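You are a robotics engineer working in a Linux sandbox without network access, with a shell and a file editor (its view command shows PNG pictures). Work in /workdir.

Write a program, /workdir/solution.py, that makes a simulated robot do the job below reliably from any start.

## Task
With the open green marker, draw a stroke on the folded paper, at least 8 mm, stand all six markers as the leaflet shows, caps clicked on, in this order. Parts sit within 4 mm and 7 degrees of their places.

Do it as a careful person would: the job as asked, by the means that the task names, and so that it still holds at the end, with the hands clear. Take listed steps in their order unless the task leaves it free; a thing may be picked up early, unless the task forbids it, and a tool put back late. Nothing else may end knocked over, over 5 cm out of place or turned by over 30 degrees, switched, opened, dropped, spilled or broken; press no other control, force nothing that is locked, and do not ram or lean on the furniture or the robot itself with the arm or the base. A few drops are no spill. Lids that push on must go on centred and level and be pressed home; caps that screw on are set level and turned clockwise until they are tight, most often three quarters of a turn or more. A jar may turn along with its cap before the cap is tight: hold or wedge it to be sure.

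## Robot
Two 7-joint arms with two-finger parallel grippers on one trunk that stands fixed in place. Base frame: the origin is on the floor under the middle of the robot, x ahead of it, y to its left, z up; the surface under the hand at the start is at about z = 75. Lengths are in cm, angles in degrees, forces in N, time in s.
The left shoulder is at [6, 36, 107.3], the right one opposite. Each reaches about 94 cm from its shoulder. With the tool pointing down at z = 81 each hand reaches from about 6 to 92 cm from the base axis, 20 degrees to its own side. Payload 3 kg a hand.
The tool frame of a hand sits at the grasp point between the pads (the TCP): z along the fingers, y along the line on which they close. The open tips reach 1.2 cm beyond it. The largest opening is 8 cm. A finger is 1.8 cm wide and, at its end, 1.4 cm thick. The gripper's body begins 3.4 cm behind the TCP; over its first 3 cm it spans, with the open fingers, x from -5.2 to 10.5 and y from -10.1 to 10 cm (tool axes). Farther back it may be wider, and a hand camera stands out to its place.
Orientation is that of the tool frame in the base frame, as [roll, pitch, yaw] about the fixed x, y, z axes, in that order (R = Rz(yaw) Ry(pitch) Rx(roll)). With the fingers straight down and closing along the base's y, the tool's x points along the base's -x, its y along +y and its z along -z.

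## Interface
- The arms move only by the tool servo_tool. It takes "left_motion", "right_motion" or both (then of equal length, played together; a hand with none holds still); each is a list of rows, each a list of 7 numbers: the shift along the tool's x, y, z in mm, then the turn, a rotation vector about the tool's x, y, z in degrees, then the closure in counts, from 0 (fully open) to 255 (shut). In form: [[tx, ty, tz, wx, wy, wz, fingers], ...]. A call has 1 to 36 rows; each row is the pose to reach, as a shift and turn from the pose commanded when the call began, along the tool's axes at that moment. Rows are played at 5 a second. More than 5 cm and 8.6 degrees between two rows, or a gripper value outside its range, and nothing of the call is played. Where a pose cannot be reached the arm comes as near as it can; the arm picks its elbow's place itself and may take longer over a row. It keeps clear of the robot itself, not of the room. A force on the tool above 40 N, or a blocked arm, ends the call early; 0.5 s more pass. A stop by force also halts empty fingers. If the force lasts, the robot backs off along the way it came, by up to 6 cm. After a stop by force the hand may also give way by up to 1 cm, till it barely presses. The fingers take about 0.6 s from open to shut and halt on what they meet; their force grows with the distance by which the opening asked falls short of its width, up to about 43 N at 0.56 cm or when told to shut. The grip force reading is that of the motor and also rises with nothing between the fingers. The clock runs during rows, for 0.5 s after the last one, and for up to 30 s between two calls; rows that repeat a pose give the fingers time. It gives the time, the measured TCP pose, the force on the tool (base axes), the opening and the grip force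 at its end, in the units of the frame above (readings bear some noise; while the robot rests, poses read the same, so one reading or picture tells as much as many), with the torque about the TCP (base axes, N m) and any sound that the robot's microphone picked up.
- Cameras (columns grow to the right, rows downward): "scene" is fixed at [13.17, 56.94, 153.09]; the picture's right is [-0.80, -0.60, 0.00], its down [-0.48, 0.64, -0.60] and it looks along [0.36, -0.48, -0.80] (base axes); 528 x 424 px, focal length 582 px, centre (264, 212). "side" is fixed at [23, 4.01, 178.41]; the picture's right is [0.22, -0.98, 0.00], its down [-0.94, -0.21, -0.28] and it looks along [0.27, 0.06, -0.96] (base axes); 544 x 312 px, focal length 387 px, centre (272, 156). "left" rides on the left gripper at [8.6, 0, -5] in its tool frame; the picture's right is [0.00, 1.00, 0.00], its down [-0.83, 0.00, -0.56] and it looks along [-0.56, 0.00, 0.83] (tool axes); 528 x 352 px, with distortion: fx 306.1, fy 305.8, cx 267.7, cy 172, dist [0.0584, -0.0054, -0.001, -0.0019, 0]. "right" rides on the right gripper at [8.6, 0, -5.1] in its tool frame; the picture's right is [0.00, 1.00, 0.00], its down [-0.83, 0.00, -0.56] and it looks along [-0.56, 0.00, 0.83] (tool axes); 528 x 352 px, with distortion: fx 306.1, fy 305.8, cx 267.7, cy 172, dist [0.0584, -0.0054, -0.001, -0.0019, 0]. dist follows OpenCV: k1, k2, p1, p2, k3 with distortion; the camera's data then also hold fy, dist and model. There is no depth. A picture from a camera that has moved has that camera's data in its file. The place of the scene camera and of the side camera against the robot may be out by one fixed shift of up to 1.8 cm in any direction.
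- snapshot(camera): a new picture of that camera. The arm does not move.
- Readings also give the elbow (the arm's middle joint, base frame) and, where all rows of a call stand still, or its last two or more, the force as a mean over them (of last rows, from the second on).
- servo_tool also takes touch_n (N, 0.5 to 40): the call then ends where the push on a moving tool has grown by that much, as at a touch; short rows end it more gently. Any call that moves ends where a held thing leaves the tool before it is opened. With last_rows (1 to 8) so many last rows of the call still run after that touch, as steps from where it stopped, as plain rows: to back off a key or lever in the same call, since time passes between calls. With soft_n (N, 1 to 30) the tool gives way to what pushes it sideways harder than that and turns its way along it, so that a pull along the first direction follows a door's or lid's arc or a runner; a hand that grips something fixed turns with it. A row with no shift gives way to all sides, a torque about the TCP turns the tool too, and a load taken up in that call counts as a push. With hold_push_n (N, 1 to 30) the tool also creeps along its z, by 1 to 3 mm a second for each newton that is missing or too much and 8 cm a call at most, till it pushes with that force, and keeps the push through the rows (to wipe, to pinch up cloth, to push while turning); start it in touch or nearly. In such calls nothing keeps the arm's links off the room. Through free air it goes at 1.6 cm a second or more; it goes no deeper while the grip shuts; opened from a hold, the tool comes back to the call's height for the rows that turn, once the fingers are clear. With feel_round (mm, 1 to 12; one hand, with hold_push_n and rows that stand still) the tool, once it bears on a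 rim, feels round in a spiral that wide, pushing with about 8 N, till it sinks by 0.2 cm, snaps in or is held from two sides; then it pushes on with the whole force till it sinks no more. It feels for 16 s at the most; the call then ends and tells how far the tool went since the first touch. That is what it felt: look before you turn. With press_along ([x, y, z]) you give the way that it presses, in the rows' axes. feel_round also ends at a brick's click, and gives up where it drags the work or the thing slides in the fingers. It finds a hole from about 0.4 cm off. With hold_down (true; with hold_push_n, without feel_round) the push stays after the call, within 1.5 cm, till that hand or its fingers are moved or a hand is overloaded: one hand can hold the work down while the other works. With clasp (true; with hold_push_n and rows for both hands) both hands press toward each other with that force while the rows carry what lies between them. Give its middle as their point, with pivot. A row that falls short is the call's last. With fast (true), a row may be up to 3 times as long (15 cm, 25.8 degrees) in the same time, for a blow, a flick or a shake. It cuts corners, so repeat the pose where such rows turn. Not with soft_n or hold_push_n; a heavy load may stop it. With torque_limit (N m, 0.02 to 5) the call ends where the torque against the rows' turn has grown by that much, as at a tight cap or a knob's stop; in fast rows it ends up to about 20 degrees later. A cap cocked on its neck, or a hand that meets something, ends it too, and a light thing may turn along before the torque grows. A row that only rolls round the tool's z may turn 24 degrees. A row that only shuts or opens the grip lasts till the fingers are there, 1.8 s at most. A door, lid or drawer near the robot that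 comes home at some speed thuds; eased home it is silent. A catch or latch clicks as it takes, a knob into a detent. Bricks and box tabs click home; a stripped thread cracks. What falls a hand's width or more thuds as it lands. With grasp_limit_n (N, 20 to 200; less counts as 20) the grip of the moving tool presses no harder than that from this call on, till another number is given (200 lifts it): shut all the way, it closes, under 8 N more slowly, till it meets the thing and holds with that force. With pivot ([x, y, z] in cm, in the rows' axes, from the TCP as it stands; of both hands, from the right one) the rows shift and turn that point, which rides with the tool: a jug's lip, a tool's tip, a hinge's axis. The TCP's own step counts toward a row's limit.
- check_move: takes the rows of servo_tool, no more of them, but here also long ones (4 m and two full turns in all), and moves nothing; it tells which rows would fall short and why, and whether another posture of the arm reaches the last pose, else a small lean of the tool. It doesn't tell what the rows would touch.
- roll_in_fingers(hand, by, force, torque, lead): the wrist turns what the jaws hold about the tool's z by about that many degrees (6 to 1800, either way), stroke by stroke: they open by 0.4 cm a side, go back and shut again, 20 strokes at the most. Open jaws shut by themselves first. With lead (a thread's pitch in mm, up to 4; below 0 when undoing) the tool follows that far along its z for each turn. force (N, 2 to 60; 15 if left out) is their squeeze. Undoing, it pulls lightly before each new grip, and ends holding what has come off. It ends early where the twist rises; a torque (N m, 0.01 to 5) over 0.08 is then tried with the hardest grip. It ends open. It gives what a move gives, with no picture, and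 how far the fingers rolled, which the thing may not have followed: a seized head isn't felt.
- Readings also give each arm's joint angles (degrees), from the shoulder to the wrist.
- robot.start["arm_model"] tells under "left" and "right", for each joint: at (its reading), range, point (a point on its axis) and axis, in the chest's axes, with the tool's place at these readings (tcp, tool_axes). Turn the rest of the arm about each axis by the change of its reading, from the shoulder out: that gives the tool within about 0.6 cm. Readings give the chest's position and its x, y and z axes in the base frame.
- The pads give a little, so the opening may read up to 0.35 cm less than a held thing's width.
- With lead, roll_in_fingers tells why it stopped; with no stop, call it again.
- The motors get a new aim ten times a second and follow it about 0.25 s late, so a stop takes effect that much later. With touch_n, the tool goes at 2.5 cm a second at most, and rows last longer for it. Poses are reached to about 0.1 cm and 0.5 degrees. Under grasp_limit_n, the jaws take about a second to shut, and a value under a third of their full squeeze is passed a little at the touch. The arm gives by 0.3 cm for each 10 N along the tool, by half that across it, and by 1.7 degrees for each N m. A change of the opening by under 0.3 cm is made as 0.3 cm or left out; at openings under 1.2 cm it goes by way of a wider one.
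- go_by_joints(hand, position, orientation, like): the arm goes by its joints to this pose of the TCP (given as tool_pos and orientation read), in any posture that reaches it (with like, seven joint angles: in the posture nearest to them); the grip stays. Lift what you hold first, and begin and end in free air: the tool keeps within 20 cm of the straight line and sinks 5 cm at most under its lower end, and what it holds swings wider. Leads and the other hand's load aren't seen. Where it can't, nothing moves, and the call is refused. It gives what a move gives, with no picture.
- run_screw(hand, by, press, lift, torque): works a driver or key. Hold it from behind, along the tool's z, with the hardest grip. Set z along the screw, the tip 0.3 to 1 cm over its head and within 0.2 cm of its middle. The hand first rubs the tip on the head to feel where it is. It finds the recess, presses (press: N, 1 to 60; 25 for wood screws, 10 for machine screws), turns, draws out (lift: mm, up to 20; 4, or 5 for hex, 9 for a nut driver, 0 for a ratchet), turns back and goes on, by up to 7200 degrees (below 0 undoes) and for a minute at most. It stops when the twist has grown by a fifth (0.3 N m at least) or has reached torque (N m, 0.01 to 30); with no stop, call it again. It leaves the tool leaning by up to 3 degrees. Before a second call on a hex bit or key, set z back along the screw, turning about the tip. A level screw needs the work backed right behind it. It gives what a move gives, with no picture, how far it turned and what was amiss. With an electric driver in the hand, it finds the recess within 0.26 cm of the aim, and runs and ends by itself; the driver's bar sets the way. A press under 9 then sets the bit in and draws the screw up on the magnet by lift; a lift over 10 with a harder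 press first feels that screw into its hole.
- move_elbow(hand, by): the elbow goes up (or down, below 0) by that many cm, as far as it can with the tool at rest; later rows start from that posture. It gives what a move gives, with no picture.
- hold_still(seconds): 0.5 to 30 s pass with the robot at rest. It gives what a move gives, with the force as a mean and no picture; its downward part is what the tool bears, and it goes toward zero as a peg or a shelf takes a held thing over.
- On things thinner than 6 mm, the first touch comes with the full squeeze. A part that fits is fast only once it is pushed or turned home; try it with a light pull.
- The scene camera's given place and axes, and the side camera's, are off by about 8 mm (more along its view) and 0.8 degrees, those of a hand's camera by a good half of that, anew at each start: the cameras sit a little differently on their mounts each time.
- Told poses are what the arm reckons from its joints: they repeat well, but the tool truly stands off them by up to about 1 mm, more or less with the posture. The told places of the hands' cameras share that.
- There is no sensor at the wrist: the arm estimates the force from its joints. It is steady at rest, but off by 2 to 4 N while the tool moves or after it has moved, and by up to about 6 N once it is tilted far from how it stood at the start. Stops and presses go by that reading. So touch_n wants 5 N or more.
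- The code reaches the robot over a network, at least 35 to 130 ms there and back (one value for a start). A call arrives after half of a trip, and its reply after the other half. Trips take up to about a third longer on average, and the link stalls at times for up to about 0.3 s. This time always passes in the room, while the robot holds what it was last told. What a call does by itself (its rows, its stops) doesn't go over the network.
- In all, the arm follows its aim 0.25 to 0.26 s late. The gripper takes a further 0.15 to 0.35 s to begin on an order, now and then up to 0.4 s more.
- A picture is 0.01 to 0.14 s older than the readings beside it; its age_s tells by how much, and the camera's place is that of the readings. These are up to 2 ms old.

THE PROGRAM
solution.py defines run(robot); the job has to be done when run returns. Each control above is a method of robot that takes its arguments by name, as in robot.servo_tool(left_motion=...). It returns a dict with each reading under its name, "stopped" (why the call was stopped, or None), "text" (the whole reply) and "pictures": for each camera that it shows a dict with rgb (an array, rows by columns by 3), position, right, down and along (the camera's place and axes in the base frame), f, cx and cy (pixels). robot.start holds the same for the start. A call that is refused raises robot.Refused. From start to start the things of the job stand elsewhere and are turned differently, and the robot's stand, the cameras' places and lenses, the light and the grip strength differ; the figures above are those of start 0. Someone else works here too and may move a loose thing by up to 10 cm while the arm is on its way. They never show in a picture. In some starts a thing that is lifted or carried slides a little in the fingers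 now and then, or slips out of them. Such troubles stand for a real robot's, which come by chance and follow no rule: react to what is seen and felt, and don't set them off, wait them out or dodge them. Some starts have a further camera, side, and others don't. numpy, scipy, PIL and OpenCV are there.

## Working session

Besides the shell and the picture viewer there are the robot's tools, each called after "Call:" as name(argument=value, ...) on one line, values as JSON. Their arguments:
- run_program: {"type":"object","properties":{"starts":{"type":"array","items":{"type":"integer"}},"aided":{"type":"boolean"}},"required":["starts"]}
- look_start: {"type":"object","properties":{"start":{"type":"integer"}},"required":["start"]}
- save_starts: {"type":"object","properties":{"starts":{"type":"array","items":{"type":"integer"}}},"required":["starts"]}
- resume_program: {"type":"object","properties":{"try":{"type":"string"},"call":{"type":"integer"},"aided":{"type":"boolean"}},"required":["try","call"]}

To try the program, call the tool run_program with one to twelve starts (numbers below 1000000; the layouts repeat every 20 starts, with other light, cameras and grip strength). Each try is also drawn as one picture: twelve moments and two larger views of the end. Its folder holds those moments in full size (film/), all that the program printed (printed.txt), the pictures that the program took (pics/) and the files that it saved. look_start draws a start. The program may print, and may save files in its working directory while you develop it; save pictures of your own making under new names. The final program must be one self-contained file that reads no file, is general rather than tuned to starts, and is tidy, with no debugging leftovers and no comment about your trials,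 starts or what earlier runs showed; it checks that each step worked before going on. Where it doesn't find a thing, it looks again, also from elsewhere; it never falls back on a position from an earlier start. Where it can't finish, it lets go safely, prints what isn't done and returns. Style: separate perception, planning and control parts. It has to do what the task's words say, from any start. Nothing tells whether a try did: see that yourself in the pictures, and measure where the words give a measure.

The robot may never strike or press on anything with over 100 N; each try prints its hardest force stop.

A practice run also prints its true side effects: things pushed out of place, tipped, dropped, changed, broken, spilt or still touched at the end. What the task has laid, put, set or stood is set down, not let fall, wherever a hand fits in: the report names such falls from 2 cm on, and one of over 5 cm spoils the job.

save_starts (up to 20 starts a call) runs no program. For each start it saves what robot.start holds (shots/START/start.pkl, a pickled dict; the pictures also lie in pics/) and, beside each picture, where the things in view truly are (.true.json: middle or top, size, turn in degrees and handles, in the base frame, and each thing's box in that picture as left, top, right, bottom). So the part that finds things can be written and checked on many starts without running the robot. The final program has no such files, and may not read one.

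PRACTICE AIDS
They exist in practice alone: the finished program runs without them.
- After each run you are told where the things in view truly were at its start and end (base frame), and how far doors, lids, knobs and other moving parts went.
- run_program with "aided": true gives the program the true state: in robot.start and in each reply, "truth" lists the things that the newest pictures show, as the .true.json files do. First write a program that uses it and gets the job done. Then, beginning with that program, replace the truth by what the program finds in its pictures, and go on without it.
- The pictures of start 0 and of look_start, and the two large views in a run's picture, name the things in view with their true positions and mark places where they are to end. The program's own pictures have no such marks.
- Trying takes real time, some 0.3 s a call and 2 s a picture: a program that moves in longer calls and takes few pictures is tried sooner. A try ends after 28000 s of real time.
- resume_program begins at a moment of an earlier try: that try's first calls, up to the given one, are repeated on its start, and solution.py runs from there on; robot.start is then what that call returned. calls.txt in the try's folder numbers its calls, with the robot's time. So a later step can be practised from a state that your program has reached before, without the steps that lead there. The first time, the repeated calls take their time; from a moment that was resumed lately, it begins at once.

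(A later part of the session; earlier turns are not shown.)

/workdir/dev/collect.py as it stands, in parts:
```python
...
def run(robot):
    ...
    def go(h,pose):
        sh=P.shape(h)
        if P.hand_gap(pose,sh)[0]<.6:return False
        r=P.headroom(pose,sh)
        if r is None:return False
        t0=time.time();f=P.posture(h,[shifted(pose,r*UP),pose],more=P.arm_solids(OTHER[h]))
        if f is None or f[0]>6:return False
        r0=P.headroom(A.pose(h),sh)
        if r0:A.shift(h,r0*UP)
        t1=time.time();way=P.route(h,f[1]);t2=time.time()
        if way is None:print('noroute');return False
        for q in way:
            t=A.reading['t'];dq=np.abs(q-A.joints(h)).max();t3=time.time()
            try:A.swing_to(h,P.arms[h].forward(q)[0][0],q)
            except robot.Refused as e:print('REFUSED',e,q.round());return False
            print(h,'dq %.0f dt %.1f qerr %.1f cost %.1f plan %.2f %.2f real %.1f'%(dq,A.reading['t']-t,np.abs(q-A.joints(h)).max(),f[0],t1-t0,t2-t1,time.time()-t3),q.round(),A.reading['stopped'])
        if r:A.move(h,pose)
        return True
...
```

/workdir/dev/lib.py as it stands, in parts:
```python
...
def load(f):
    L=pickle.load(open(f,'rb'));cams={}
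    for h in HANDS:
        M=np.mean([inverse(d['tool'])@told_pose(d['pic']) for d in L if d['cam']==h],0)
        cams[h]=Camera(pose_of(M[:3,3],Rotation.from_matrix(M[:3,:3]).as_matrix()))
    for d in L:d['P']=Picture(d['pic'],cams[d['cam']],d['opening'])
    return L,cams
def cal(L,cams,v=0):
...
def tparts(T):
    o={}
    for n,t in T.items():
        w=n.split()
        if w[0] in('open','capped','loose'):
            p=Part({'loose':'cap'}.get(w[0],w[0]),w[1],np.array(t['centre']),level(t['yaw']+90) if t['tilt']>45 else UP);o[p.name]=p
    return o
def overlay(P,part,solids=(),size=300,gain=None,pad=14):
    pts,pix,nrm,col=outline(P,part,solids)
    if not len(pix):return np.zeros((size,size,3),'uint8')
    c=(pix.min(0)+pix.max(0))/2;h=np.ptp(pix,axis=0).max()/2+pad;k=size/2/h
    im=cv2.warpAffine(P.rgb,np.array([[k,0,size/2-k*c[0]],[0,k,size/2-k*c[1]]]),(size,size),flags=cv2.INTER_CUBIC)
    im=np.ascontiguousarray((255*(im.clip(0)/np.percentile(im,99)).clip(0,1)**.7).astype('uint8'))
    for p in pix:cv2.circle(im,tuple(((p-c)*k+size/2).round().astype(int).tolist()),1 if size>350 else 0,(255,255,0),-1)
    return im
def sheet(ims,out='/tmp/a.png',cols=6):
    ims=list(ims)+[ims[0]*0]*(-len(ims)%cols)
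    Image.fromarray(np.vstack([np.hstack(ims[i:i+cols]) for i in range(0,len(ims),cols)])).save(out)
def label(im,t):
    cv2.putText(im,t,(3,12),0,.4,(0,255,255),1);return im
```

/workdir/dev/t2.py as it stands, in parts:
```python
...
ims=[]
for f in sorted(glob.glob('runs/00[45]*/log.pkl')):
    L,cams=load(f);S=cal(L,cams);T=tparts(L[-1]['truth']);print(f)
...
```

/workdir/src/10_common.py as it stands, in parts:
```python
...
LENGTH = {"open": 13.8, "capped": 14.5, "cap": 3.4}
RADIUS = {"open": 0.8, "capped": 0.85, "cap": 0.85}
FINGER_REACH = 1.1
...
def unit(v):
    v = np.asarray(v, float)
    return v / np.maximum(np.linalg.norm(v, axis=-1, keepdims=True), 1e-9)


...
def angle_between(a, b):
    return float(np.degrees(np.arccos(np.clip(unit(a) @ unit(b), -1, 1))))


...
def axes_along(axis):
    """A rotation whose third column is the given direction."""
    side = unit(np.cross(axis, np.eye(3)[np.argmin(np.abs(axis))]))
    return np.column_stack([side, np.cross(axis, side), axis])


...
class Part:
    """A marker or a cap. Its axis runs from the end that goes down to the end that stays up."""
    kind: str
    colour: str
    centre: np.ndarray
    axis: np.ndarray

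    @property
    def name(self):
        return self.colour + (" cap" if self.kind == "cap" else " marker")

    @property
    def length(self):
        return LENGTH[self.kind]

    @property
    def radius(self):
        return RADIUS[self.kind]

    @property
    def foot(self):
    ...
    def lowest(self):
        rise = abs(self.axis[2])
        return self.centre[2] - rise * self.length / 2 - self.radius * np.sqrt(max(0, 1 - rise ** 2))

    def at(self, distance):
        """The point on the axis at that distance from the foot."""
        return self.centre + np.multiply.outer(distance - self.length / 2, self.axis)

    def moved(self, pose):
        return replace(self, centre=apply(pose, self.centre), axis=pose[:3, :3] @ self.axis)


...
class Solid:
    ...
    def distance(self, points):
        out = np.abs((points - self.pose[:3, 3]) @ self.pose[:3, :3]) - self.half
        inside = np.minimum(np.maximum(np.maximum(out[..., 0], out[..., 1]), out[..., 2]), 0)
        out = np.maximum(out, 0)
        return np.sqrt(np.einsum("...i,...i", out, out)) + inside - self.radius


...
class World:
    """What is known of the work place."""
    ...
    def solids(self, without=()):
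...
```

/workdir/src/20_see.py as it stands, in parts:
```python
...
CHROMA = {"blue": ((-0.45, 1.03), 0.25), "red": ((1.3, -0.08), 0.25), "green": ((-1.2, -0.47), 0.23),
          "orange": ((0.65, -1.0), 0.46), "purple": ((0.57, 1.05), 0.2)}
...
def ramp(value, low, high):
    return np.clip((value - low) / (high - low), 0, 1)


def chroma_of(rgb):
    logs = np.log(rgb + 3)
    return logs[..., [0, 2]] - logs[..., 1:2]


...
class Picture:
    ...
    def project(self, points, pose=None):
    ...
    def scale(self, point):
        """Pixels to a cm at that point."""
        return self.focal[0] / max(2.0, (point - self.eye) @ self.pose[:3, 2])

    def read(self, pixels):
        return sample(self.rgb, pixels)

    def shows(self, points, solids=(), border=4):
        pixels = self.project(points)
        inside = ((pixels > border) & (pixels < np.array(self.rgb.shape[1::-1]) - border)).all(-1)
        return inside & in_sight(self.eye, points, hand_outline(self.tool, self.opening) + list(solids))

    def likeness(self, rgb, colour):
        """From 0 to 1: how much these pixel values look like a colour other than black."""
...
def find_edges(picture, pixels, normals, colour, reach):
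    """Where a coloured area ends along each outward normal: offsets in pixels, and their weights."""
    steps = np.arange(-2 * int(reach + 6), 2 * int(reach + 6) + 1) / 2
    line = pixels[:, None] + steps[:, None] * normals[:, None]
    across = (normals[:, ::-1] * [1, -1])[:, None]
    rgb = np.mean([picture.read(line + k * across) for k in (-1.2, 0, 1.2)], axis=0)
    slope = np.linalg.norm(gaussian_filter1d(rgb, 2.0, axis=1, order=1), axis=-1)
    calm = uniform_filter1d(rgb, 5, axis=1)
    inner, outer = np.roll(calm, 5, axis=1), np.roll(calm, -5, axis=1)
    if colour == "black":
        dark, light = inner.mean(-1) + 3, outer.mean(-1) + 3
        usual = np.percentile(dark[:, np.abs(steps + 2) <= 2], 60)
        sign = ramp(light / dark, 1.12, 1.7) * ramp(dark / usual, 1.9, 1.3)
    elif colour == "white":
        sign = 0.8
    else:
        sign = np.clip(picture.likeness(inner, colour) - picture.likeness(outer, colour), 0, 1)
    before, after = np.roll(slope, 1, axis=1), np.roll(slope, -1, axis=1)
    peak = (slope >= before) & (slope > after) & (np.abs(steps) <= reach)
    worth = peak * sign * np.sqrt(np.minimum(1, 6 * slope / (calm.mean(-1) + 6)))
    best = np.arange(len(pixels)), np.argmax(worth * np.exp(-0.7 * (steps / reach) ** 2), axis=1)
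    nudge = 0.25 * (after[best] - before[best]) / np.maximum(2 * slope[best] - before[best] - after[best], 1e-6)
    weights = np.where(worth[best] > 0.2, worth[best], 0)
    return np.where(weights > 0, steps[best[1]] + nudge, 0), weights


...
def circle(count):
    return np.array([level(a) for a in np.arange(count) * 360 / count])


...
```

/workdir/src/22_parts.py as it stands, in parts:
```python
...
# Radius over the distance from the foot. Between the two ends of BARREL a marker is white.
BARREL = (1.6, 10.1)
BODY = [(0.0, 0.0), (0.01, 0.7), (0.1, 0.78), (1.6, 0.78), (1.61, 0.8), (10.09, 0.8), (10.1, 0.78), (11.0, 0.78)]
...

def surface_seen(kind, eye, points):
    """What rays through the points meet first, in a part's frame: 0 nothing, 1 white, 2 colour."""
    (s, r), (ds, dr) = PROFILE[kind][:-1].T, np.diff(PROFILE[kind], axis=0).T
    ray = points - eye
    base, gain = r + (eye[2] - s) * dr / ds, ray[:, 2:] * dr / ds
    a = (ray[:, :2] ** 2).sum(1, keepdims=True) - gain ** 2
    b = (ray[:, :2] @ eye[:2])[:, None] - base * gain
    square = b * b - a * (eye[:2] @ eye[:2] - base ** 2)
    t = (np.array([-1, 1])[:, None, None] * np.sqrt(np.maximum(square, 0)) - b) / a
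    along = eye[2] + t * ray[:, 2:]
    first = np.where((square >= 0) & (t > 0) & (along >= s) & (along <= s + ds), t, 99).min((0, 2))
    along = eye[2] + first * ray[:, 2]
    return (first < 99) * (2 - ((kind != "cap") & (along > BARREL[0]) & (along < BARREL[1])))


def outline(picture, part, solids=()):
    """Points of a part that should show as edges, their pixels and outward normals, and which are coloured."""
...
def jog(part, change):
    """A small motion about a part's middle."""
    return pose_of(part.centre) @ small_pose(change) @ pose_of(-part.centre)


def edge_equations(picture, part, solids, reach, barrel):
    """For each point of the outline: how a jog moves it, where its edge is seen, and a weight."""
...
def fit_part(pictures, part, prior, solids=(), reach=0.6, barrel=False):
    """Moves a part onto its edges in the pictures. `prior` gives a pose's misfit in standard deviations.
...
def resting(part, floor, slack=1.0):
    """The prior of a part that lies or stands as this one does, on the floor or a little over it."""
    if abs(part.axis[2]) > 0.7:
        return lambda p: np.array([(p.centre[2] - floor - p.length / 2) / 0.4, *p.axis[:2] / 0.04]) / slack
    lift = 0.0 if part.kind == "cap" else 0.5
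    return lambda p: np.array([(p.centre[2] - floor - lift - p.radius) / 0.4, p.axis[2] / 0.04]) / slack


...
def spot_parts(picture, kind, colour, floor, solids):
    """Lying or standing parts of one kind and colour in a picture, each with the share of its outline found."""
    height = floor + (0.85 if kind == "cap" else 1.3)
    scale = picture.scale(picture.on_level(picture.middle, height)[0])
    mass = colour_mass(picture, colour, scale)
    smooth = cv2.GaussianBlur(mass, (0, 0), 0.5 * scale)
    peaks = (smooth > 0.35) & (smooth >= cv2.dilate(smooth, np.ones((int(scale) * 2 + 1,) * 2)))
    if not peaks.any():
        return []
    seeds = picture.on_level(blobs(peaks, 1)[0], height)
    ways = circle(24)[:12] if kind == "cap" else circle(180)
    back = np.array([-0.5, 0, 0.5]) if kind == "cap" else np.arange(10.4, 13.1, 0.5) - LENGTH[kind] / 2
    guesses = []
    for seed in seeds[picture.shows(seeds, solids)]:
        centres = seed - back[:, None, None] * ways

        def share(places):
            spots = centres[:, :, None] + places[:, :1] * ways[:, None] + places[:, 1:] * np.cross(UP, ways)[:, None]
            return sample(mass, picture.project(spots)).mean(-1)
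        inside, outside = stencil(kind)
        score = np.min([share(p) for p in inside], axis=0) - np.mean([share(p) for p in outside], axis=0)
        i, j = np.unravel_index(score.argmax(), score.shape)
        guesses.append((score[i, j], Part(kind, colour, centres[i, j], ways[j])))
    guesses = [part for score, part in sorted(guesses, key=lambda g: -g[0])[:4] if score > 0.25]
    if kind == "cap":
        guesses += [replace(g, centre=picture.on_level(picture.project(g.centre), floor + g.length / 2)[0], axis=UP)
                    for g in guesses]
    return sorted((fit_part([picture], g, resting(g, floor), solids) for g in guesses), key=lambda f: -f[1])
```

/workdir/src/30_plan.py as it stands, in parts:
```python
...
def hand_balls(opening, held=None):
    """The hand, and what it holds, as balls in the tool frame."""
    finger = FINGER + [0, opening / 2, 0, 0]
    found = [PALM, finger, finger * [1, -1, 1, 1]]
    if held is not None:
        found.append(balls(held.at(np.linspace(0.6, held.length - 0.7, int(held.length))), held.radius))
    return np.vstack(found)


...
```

View /tmp/a.png

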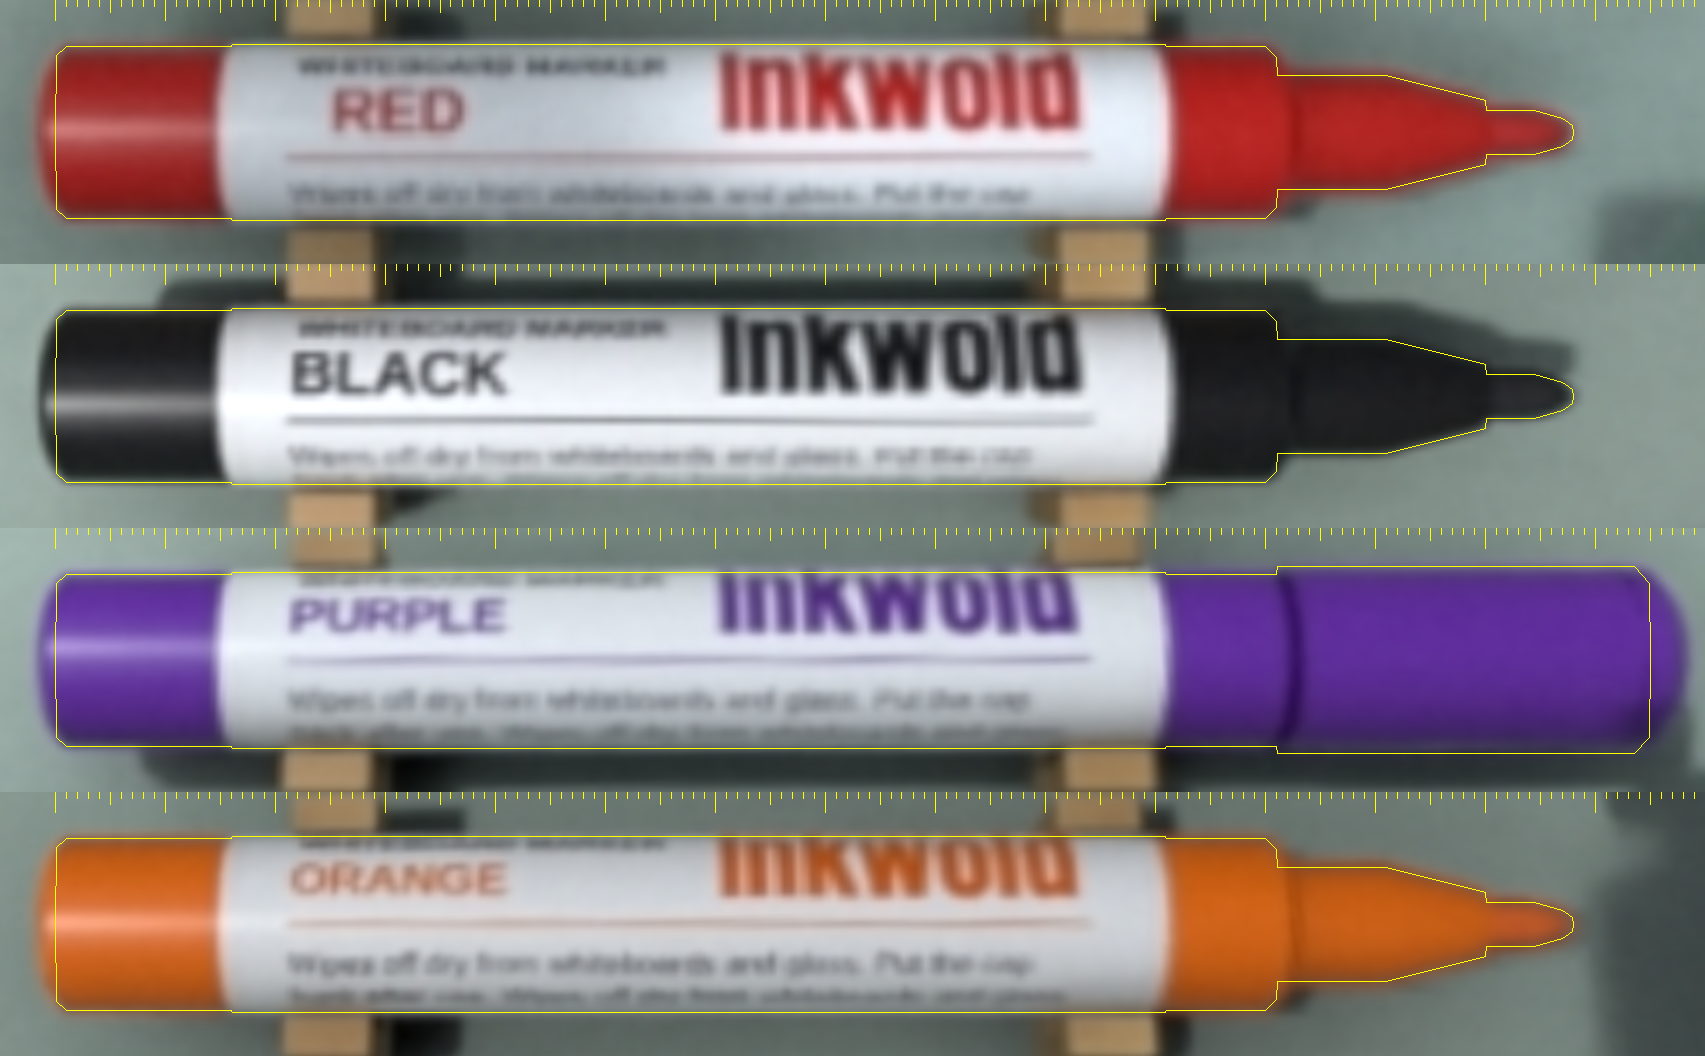

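```bash
cd /workdir && python3 - <<'E'
s=open('/workdir/src/22_parts.py').read()
a=s.index('BARREL = ');b=s.index('def surface_seen')
s=s[:a]+'''BARREL = (1.6, 10.0)
BODY = [(0.0, 0.0), (0.01, 0.7), (0.1, 0.8), (BARREL[0], 0.8), (BARREL[1], 0.8), (11.0, 0.8), (11.1, 0.7)]
PROFILE = {"open": np.array(BODY + [(11.11, 0.55), (12.1, 0.55), (13.0, 0.3), (13.01, 0.2),
                                    (13.45, 0.19), (13.7, 0.12), (13.79, 0.05), (13.8, 0.0)]),
           "capped": np.array(BODY + [(11.11, 0.85), (14.35, 0.85), (14.49, 0.7), (14.5, 0.0)]),
           "cap": np.array([(0.0, 0.0), (0.01, 0.85), (3.25, 0.85), (3.39, 0.7), (3.4, 0.0)])}


'''+s[b:]
s=s.replace('''    return sorted((fit_part([picture], g, resting(g, floor), solids) for g in guesses), key=lambda f: -f[1])
''','''    fits = [fit_part([picture], g, resting(g, floor), solids) for g in guesses]
    return sorted(((part, share * np.sqrt(picture.shows(part.spine, solids).mean())) for part, share in fits
                   if all(solid.distance(part.spine).min() > 0.45 for solid in solids)), key=lambda f: -f[1])


def hollowness(picture, cap, solids=()):
    """Above 0 where the cap's foot looks open or its top shut, below 0 where it is the other way round."""
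    facing = unit(picture.eye - cap.centre) @ cap.axis
    end = cap.top if facing > 0 else cap.foot
    ring = circle(24) @ axes_along(cap.axis).T
    middle, rim = np.vstack([end + r * ring for r in (0.15, 0.3, 0.42)]), end + 0.69 * ring
    if abs(facing) < 0.5 or picture.shows(np.vstack([middle, rim]), solids).mean() < 0.9:
        return 0.0
    inner, outer = (np.median(picture.read(picture.project(p)).max(-1)) + 1 for p in (middle, rim))
    return float(-np.sign(facing) * np.clip(np.log(outer / inner) / 0.2 - 1, -1, 1.5))
''')
open('/workdir/src/22_parts.py','w').write(s)
s=open('/workdir/src/10_common.py').read()
s=s.replace('''    @property
    def lowest(self):''','''    @property
    def spine(self):
        return self.at(np.linspace(0.5, self.length - 0.5, 3 + int(self.length)))

    @property
    def lowest(self):''')
open('/workdir/src/10_common.py','w').write(s)
E
cat > dev/t4.py <<'E'
from lib import *
ims=[]
for f in sorted(glob.glob('runs/00[45]*/log.pkl')):
    L,cams=load(f);S=cal(L,cams);T=tparts(L[-1]['truth'])
    for n,p in T.items():
        if p.kind!='cap':continue
        ds=[d for d in L if d['name'].endswith(n)]
        W=World(stand=S[ds[0]['cam']],parts=T);so=W.solids([n]);fl=W.stand.floor
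        g=p.moved(jog(p,np.array([.3,-.2,.2,0,0,6])))
        q,s=fit_part([d['P'] for d in ds],g,resting(g,fl),so)
        r=replace(q,axis=-q.axis);r,s2=fit_part([d['P'] for d in ds],r,resting(g,fl),so)
        out=[]
        for d in ds:
            P=d['P'];facing = unit(P.eye - q.centre) @ q.axis;end = q.top if facing > 0 else q.foot;ring = circle(24) @ axes_along(q.axis).T
            middle, rim = np.vstack([end + r_ * ring for r_ in (0.15, 0.3, 0.42)]), end + 0.69 * ring
            inner, outer = (np.median(P.read(P.project(x)).max(-1)) + 1 for x in (middle, rim))
            if hollowness(P,q,so):out.append('%+.2f:%.0f/%.0f=%.2f'%(facing,inner,outer,np.log(outer/inner)))
        h=sum(hollowness(d['P'],q,so) for d in ds)
        if h<0:q,r,s,s2=r,q,s2,s
        print(f[9:16],n,len(ds),q.centre-p.centre,'%.2f'%(q.centre[2]-fl),'%.1f'%min(angle_between(q.axis,p.axis),angle_between(-q.axis,p.axis)),'%.2f %.2f'%(s,s2),'h %.1f'%h,out)
        if 'black' in n or 'green' in n:ims+=[label(overlay(d['P'],q,so,220),f[9:16]) for d in ds]
sheet(ims,cols=8)
E
python3 dev/t4.py; cp /tmp/a.png /tmp/b.png; python3 dev/t2.py | grep black | cut -c1-150
```

```text
start11 black cap 3 [-0.03  0.05 -0.03] 0.77 1.3 0.37 0.39 h -0.8 ['-0.81:6/8=0.35', '+0.70:2/8=1.37']
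start11 blue cap 3 [-0.   -0.03  0.03] 0.82 1.3 0.64 0.80 h 2.2 ['-0.85:8/20=0.95', '+0.87:45/48=0.05']
start11 red cap 2 [ 0.03 -0.01  0.06] 0.85 2.4 0.52 0.53 h 2.3 ['-0.85:5/17=1.14', '+0.77:29/30=0.04']
start11 green cap 3 [-0.02 -0.01  0.01] 0.81 1.1 0.50 0.50 h 2.0 ['-0.85:4/12=1.04', '+0.87:20/22=0.11']
start11 orange cap 3 [-0.02  0.01 -0.02] 0.78 0.7 0.48 0.48 h 2.5 ['-0.86:12/33=1.04', '+0.85:40/36=-0.11']
start14 black cap 3 [ 0.08 -0.02  0.05] 0.84 1.1 0.47 0.53 h 2.2 ['-0.86:2/8=1.55', '+0.88:16/17=0.06']
start14 blue cap 3 [-0.03 -0.02 -0.05] 0.80 1.0 0.58 0.77 h 1.9 ['-0.85:12/18=0.44', '+0.86:34/36=0.06']
start14 red cap 1 [ 0.21 -0.15 -0.2 ] 0.65 0.4 0.56 0.56 h -1.5 ['+0.85:9/18=0.70']
start14 green cap 3 [-0.03  0.12  0.04] 0.82 1.1 0.72 0.60 h -2.5 ['-0.87:43/43=-0.00', '+0.83:6/19=1.21']
start14 orange cap 3 [-0.01 -0.    0.03] 0.82 1.4 0.24 0.16 h -1.0 ['-0.89:61/61=0.01']
start16 black cap 3 [0.04 0.07 0.01] 0.79 1.8 0.69 0.53 h -0.4 ['-0.83:7/8=0.12']
start16 blue cap 3 [ 0.03 -0.09  0.01] 0.78 1.3 0.41 0.39 h 2.5 ['-0.76:10/28=1.08', '+0.84:24/24=-0.02']
start16 red cap 3 [-0.01 -0.07  0.01] 0.78 0.2 0.65 0.69 h -2.0 ['-0.84:24/27=0.09', '+0.86:7/20=0.99']
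start16 green cap 3 [-0.05  0.07  0.05] 0.84 1.1 0.81 0.70 h -2.5 ['-0.82:28/28=-0.01', '+0.83:4/21=1.55']
start16 orange cap 3 [-0.02 -0.05  0.11] 0.89 2.2 0.47 0.34 h 2.5 ['-0.85:17/51=1.09', '+0.81:39/38=-0.03']
start18 black cap 3 [ 0.03  0.04 -0.05] 0.69 1.7 0.31 0.30 h -0.9 ['-0.88:18/19=0.03']
start18 blue cap 2 [-0.04  0.02  0.04] 0.70 0.3 0.68 0.67 h 2.5 ['-0.76:12/33=0.97', '+0.85:39/38=-0.04']
start18 red cap 3 [ 0.06 -0.03  0.03] 0.69 1.2 0.68 0.53 h 2.3 ['-0.84:12/20=0.49', '+0.86:34/35=0.03']
start18 green cap 3 [ 0.01 -0.02  0.08] 0.83 1.4 0.75 0.63 h -2.4 ['-0.87:30/30=0.02', '+0.86:20/37=0.61']
start18 orange cap 3 [ 0.03 -0.08  0.12] 0.86 0.0 0.39 0.44 h 2.5 ['-0.86:37/61=0.49', '+0.87:59/59=-0.01']
start5/ black cap 3 [-0.05  0.03 -0.01] 0.74 1.9 0.68 0.68 h 1.3 ['-0.82:9/14=0.45']
start5/ blue cap 3 [0.05 0.06 0.07] 1.68 0.9 0.89 0.92 h 3.0 ['+0.99:110/101=-0.09', '+0.51:79/77=-0.02', '+0.65:117/102=-0.14']
start5/ red cap 2 [0.1  0.09 0.09] 0.80 1.8 0.86 0.88 h -0.1 ['-0.88:47/70=0.39', '+0.57:15/23=0.40']
start5/ green cap 3 [ 0.07 -0.01  0.03] 1.68 0.6 0.88 0.89 h 2.9 ['+1.00:89/80=-0.11', '+0.55:58/60=0.02', '+0.54:80/69=-0.15']
start5/ orange cap 3 [ 0.05 -0.04  0.04] 0.79 1.2 0.31 0.31 h 2.5 ['-0.85:18/54=1.11', '+0.83:31/28=-0.11']
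start9/ black cap 3 [0.19 0.1  0.13] 0.88 3.6 0.38 0.39 h 0.6 ['-0.82:11/15=0.32']
start9/ blue cap 3 [ 0.04 -0.02  0.05] 0.82 1.0 0.60 0.60 h -2.5 ['-0.84:86/74=-0.16', '+0.70:16/29=0.59']
start9/ red cap 2 [ 0.03 -0.09  0.05] 0.83 1.2 0.69 0.70 h -1.7 ['-0.62:42/41=-0.03', '+0.85:17/24=0.34']
start9/ green cap 3 [0.07 0.04 0.1 ] 0.85 2.0 0.47 0.49 h -2.1 ['-0.84:24/26=0.08', '+0.80:9/25=1.05']
start9/ orange cap 3 [0.06 0.03 0.1 ] 0.85 1.2 0.33 0.27 h 2.4 ['-0.86:17/54=1.18', '+0.84:38/39=0.02']
   left black marker True [(0.87, [-0.1, -0.0, -0.3], 1)] BAD [0.18, 0.13] 0.1s
   left black cap False [] BAD [0.38, 0.23] 0.1s
   right black marker False [] BAD [0.24, 0.14] 0.1s
   right black cap True [(0.86, [-0.0, 0.1, -0.1], 1), (0.24, [0.1, -0.3, 0.8], 90)] BAD [0.58, 0.49] 0.1s
   left black marker True [(0.78, [-0.1, -0.0, -0.4], 0)] BAD [0.38] 0.1s
   left black cap False [] BAD [0.35, 0.32] 0.1s
   right black marker False [] BAD [0.36, 0.17] 0.1s
   right black cap True [(0.93, [0.1, -0.0, -0.1], 0), (0.82, [0.2, 0.0, 1.0], 89)] BAD [0.54] 0.1s
   left black marker True [(0.72, [-0.0, -0.0, -0.3], 0)] BAD [0.26, 0.16] 0.1s
   left black cap False [] BAD [0.53, 0.34] 0.1s
   right black marker False [] BAD [0.25, 0.1] 0.1s
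   right black cap True [(0.65, [0.1, 0.1, -0.1], 1), (0.24, [0.2, -0.4, 0.9], 90)] BAD [0.18, 0.17] 0.1s
   left black marker True [(0.91, [-0.1, 0.0, -0.2], 1)] BAD [0.32, 0.25] 0.1s
   left black cap False [] BAD [0.22, 0.17] 0.1s
   right black cap True [(0.89, [0.1, 0.1, -0.1], 1), (0.27, [0.4, -0.0, 0.9], 89)] BAD [0.49, 0.38] 0.1s
   left black marker True [(0.82, [-0.0, 0.0, -0.2], 0)] BAD [0.15] 0.1s
   left black cap False [] BAD [0.21, 0.2] 0.1s
   right black marker False [] BAD [0.14] 0.1s
   right black cap True [(0.82, [0.1, -0.0, 0.1], 4), (0.44, [0.2, -0.9, 0.9], 90)] BAD [0.11, 0.11] 0.1s
   left black marker True [(0.81, [-0.1, -0.1, -0.3], 0)] BAD [] 0.2s
   left black cap False [] BAD [0.33, 0.3] 0.1s
   right black marker False [] BAD [0.31, 0.3] 0.1s
   right black cap True [(0.71, [0.1, -0.0, 0.2], 2), (0.41, [-0.8, -0.1, 0.9], 89)] BAD [0.45, 0.38] 0.2s
```

View /tmp/b.png

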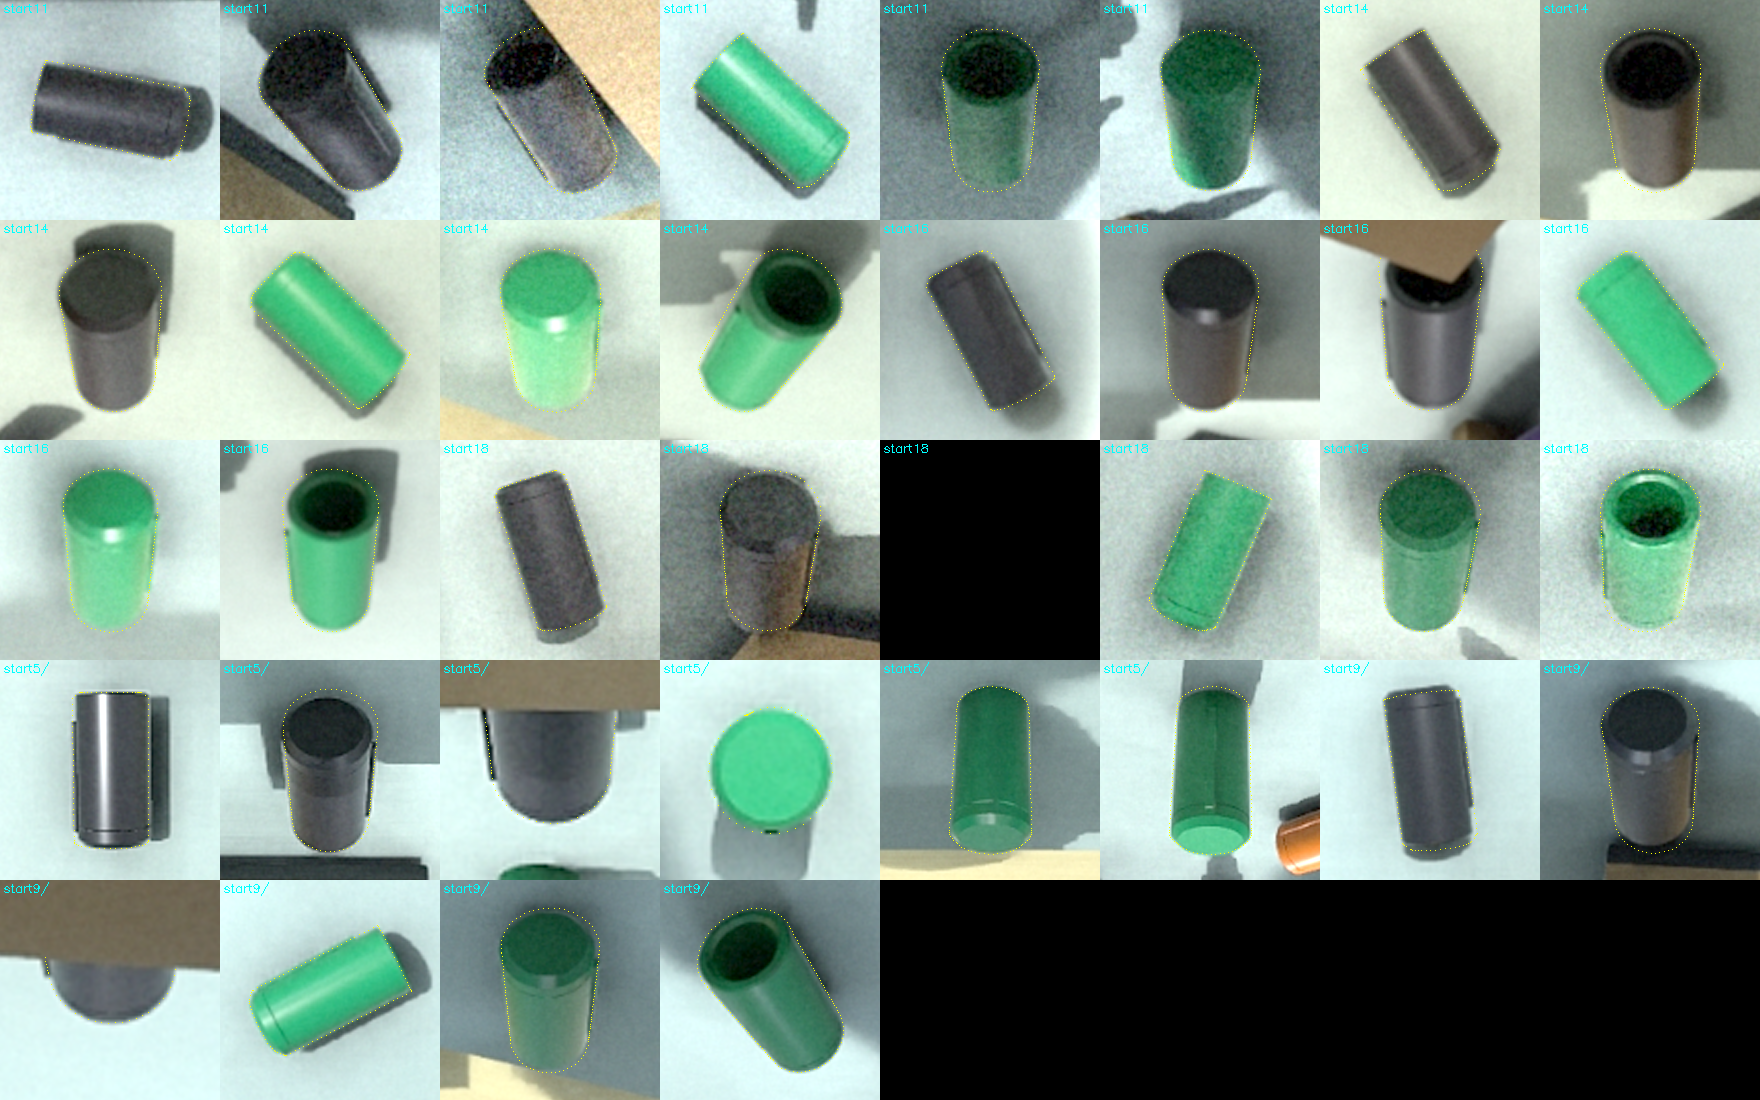

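```bash
cd /workdir && python3 - <<'E'
s=open('/workdir/src/22_parts.py').read()
s=s.replace('''[(11.11, 0.85), (14.35, 0.85), (14.49, 0.7), (14.5, 0.0)]''','''[(11.11, 0.81), (14.35, 0.81), (14.49, 0.66), (14.5, 0.0)]''')
s=s.replace('''[(0.0, 0.0), (0.01, 0.85), (3.25, 0.85), (3.39, 0.7), (3.4, 0.0)]''','''[(0.0, 0.0), (0.01, 0.8), (3.25, 0.81), (3.39, 0.66), (3.4, 0.0)]''')
s=s.replace('''    middle, rim = np.vstack([end + r * ring for r in (0.15, 0.3, 0.42)]), end + 0.69 * ring
    if abs(facing) < 0.5 or picture.shows(np.vstack([middle, rim]), solids).mean() < 0.9:
        return 0.0
    inner, outer = (np.median(picture.read(picture.project(p)).max(-1)) + 1 for p in (middle, rim))
    return float(-np.sign(facing) * np.clip(np.log(outer / inner) / 0.2 - 1, -1, 1.5))
''','''    middle, rim = (end + np.multiply.outer(radii, ring) for radii in ((0.1, 0.18, 0.26, 0.34, 0.42), (0.64, 0.68, 0.72)))
    if abs(facing) < 0.5 or picture.shows(rim, solids).mean() < 0.9:
        return 0.0
    inner, outer = (uniform_filter1d(picture.read(picture.project(p)).mean((0, 2)), 7, mode="wrap").min() + 1
                    for p in (middle, rim))
    DBG.append('%+.2f:%.0f/%.0f=%.2f'%(facing,inner,outer,np.log(outer/inner)))
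    return float(-np.sign(facing) * np.clip(np.log(outer / inner) / 0.25 - 1, -1, 2))
DBG=[]
''')
open('/workdir/src/22_parts.py','w').write(s)
s=open('/workdir/src/20_see.py').read()
s=s.replace("ramp(light / dark, 1.12, 1.7) * ramp(dark / usual, 1.9, 1.3)","ramp(light / dark, 1.05, 1.6) * ramp(dark / usual, 2.2, 1.4)")
s=s.replace('''        sign = np.clip(picture.likeness(inner, colour) - picture.likeness(outer, colour), 0, 1)
''','''        fading = ramp((chroma_of(inner) - chroma_of(outer)) @ unit(CHROMA[colour][0]), 0.05, 0.25)
        sign = np.maximum(picture.likeness(inner, colour) - picture.likeness(outer, colour), 0.6 * fading)
''')
open('/workdir/src/20_see.py','w').write(s)
s=open('/workdir/src/10_common.py').read()
s=s.replace('''RADIUS = {"open": 0.8, "capped": 0.85, "cap": 0.85}''','RADIUS = 0.8').replace('''    @property
    def radius(self):
        return RADIUS[self.kind]

''','').replace('self.radius * np.sqrt','RADIUS * np.sqrt').replace('p.radius','RADIUS')
open('/workdir/src/10_common.py','w').write(s)
for f in('22_parts','30_plan'):
    s=open('/workdir/src/%s.py'%f).read().replace('p.radius','RADIUS').replace('held.radius','RADIUS');open('/workdir/src/%s.py'%f,'w').write(s)
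E
cat > dev/t4.py <<'E'
from lib import *
ims=[];acc=[]
def cost(P,q,so):
    q,_=fit_part([P],q,lambda p,q=q:np.r_[(p.centre-q.centre)/.3,(p.axis-q.axis)/.03],so,.15)
    t=edge_equations(P,q,so,.12,False);o=t[:,6]/P.scale(q.centre)
    return np.mean(np.where(t[:,7]>0,np.minimum(np.abs(o),.08),.08)) if len(t) else 0
for f in sorted(glob.glob('runs/00[45]*/log.pkl')):
    L,cams=load(f);S=cal(L,cams);T=tparts(L[-1]['truth'])
    for n,p in T.items():
        if p.kind!='cap':continue
        ds=[d for d in L if d['name'].endswith(n)];Ps=[d['P'] for d in ds]
        W=World(stand=S[ds[0]['cam']],parts=T);so=W.solids([n]);fl=W.stand.floor
        g=p.moved(jog(p,np.array([.3,-.2,.2,0,0,6])))
        q,s=fit_part(Ps,g,resting(g,fl),so)
        r=replace(q,axis=-q.axis);r,s2=fit_part(Ps,r,resting(g,fl),so)
        DBG.clear();h=sum(hollowness(P,q,so) for P in Ps)
        if h<0:q,r,s,s2=r,q,s2,s
        print(f[9:16],n,len(ds),q.centre-p.centre,'%.2f'%(q.centre[2]-fl),'%.1f'%min(angle_between(q.axis,p.axis),angle_between(-q.axis,p.axis)),'%.2f %.2f'%(s,s2),'h %.1f'%abs(h),*DBG,np.array([100*(cost(P,r,so)-cost(P,q,so)) for P in Ps]))
        if 'black' in n or 'orange' in n:ims+=[label(overlay(d['P'],q,so,220),f[9:16]) for d in ds]
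        for P in Ps:
            pts=outline(P,q,so)[0];t=edge_equations(P,q,so,.12,False);acc+=[(round(float((x-q.foot)@q.axis),2),o/P.scale(q.centre)) for x,o,w in zip(pts,t[:,6],t[:,7]) if w]
acc=np.array(acc)
for a,b in((0,.015),(.05,.6),(.6,2),(2,3.2),(3.24,3.26),(3.38,3.4)):m=(acc[:,0]>=a)&(acc[:,0]<=b);print(a,b,m.sum(),np.percentile(acc[m,1],[25,50,75])*10)
sheet(ims,cols=8)
E
python3 dev/t4.py
```

```text
start11 black cap 3 [-0.03  0.06  0.01] 0.81 0.5 0.46 0.44 h 0.8 -0.80:5/4=-0.19 +0.69:2/2=0.21 [ 0.14 -0.15  0.05]
start11 blue cap 3 [-0.01 -0.02  0.05] 0.84 0.5 0.87 0.85 h 3.0 -0.86:3/10=1.39 +0.85:24/19=-0.23 [ 0.9  -0.23 -0.15]
start11 red cap 2 [-0.03 -0.02  0.04] 0.83 0.4 0.86 0.86 h 3.0 -0.86:2/7=1.22 +0.75:14/13=-0.09 [-0.1   0.06]
start11 green cap 3 [-0.05 -0.01  0.  ] 0.80 0.2 0.63 0.63 h 2.5 -0.86:2/7=1.19 +0.86:10/11=0.13 [ 0.44 -0.01  0.05]
start11 orange cap 3 [-0.02  0.    0.02] 0.82 0.6 0.88 0.87 h 3.0 -0.86:5/15=1.18 +0.85:20/20=-0.00 [-0.11  0.04 -0.03]
start14 black cap 3 [0.22 0.11 0.08] 0.86 3.1 0.45 0.60 h 1.1 -0.90:1/2=0.42 +0.84:13/15=0.15 [-0.95 -0.37 -0.52]
start14 blue cap 3 [-0.04 -0.01 -0.  ] 0.84 0.4 0.86 0.87 h 3.0 -0.85:4/10=0.92 +0.86:19/15=-0.20 [ 0.59  0.01 -0.04]
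start14 red cap 1 [-0.17  0.1   0.09] 0.94 1.4 0.86 0.88 h 2.0 +0.86:3/9=1.04 [-0.18]
start14 green cap 3 [-0.01  0.07  0.03] 0.82 0.6 0.71 0.59 h 3.0 -0.87:25/23=-0.07 +0.83:3/8=1.20 [ 0.21 -0.01  0.22]
start14 orange cap 3 [0.   0.04 0.02] 0.80 0.1 0.72 0.73 h 1.0 -0.88:33/29=-0.11 [ 0.86 -0.23  0.25]
start16 black cap 3 [0.05 0.03 0.03] 0.81 1.0 0.64 0.63 h 1.0 -0.83:6/6=-0.00 [ 0.49  0.11 -0.02]
start16 blue cap 3 [ 0.03 -0.11  0.06] 0.84 0.9 0.86 0.71 h 3.0 -0.75:4/14=1.22 +0.85:12/11=-0.12 [ 0.63 -0.04  0.13]
start16 red cap 3 [-0.02 -0.06  0.06] 0.83 0.5 0.87 0.83 h 2.3 -0.85:11/13=0.18 +0.86:3/7=0.90 [ 0.16 -0.13  0.14]
start16 green cap 3 [-0.04  0.03  0.04] 0.82 0.3 0.71 0.64 h 3.0 -0.82:15/15=-0.03 +0.83:2/10=1.63 [ 0.69 -0.12 -0.03]
start16 orange cap 3 [-0.04 -0.05  0.08] 0.86 0.5 0.92 0.89 h 3.0 -0.83:6/24=1.42 +0.82:21/21=-0.03 [ 0.05 -0.14  0.19]
start18 black cap 3 [0.02 0.02 0.04] 0.78 0.4 0.36 0.40 h 1.0 -0.85:16/13=-0.20 [ 0.02 -0.12  0.  ]
start18 blue cap 2 [-0.01 -0.01  0.08] 0.74 1.0 0.88 0.84 h 3.0 -0.74:5/11=0.85 +0.86:19/17=-0.10 [-0.04  0.1 ]
start18 red cap 3 [ 0.06 -0.04  0.06] 0.72 1.1 0.92 0.82 h 3.0 -0.84:4/10=0.91 +0.86:15/15=-0.02 [ 0.8   0.21 -0.06]
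start18 green cap 3 [-0.03  0.01  0.09] 0.84 1.3 0.80 0.67 h 2.7 -0.87:17/15=-0.14 +0.86:5/10=0.66 [ 0.67 -0.01 -0.08]
start18 orange cap 3 [ 0.01 -0.05  0.1 ] 0.84 0.4 0.86 0.76 h 3.0 -0.87:11/28=0.88 +0.86:34/32=-0.08 [ 0.83 -0.03 -0.11]
start5/ black cap 3 [-0.02 -0.    0.04] 0.79 0.7 0.76 0.76 h 0.8 -0.83:8/8=0.04 [0.03 0.1  0.4 ]
start5/ blue cap 3 [0.06 0.04 0.09] 1.70 1.2 0.96 0.92 h 3.0 +0.99:56/47=-0.18 +0.52:51/44=-0.16 +0.64:63/52=-0.18 [0.03 0.54 0.41]
start5/ red cap 2 [0.07 0.09 0.12] 0.83 0.5 0.89 0.85 h 0.2 -0.87:23/21=-0.07 +0.59:4/5=0.05 [0.01 0.01]
start5/ green cap 3 [ 0.03 -0.01  0.04] 1.69 0.6 0.95 0.89 h 2.9 +1.00:54/48=-0.11 +0.55:42/43=0.01 +0.54:52/46=-0.13 [ 0.25 -0.09  0.32]
start5/ orange cap 3 [ 0.03 -0.06  0.06] 0.81 0.4 0.81 0.78 h 2.0 -0.84:5/26=1.56 [ 0.43 -0.09  0.49]
start9/ black cap 3 [0.04 0.05 0.07] 0.82 0.3 0.40 0.39 h 1.0 -0.82:9/9=-0.07 [0.7  0.27 0.16]
start9/ blue cap 3 [ 0.04 -0.06  0.05] 0.83 0.6 0.79 0.79 h 1.1 -0.84:38/28=-0.32 +0.69:6/7=0.28 [ 0.81  0.16 -0.09]
start9/ red cap 2 [ 0.01 -0.07  0.06] 0.84 0.5 0.91 0.88 h 0.8 -0.64:20/18=-0.08 +0.84:5/6=0.21 [0.24 0.24]
start9/ green cap 3 [0.08 0.04 0.12] 0.87 0.2 0.68 0.63 h 0.9 -0.86:14/13=-0.07 +0.78:3/4=0.22 [ 1.53  0.04 -0.01]
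start9/ orange cap 3 [0.03 0.02 0.09] 0.84 0.2 0.82 0.88 h 3.0 -0.85:5/27=1.61 +0.85:21/20=-0.04 [ 0.13 -0.22  0.09]
0 0.015 2060 [-0.07  0.03  0.17]
0.05 0.6 815 [-0.16  0.05  0.25]
0.6 2 2133 [-0.02  0.22  0.53]
2 3.2 1863 [-0.06  0.15  0.48]
3.24 3.26 1795 [-0.1   0.03  0.18]
3.38 3.4 515 [-0.04  0.05  0.14]
```

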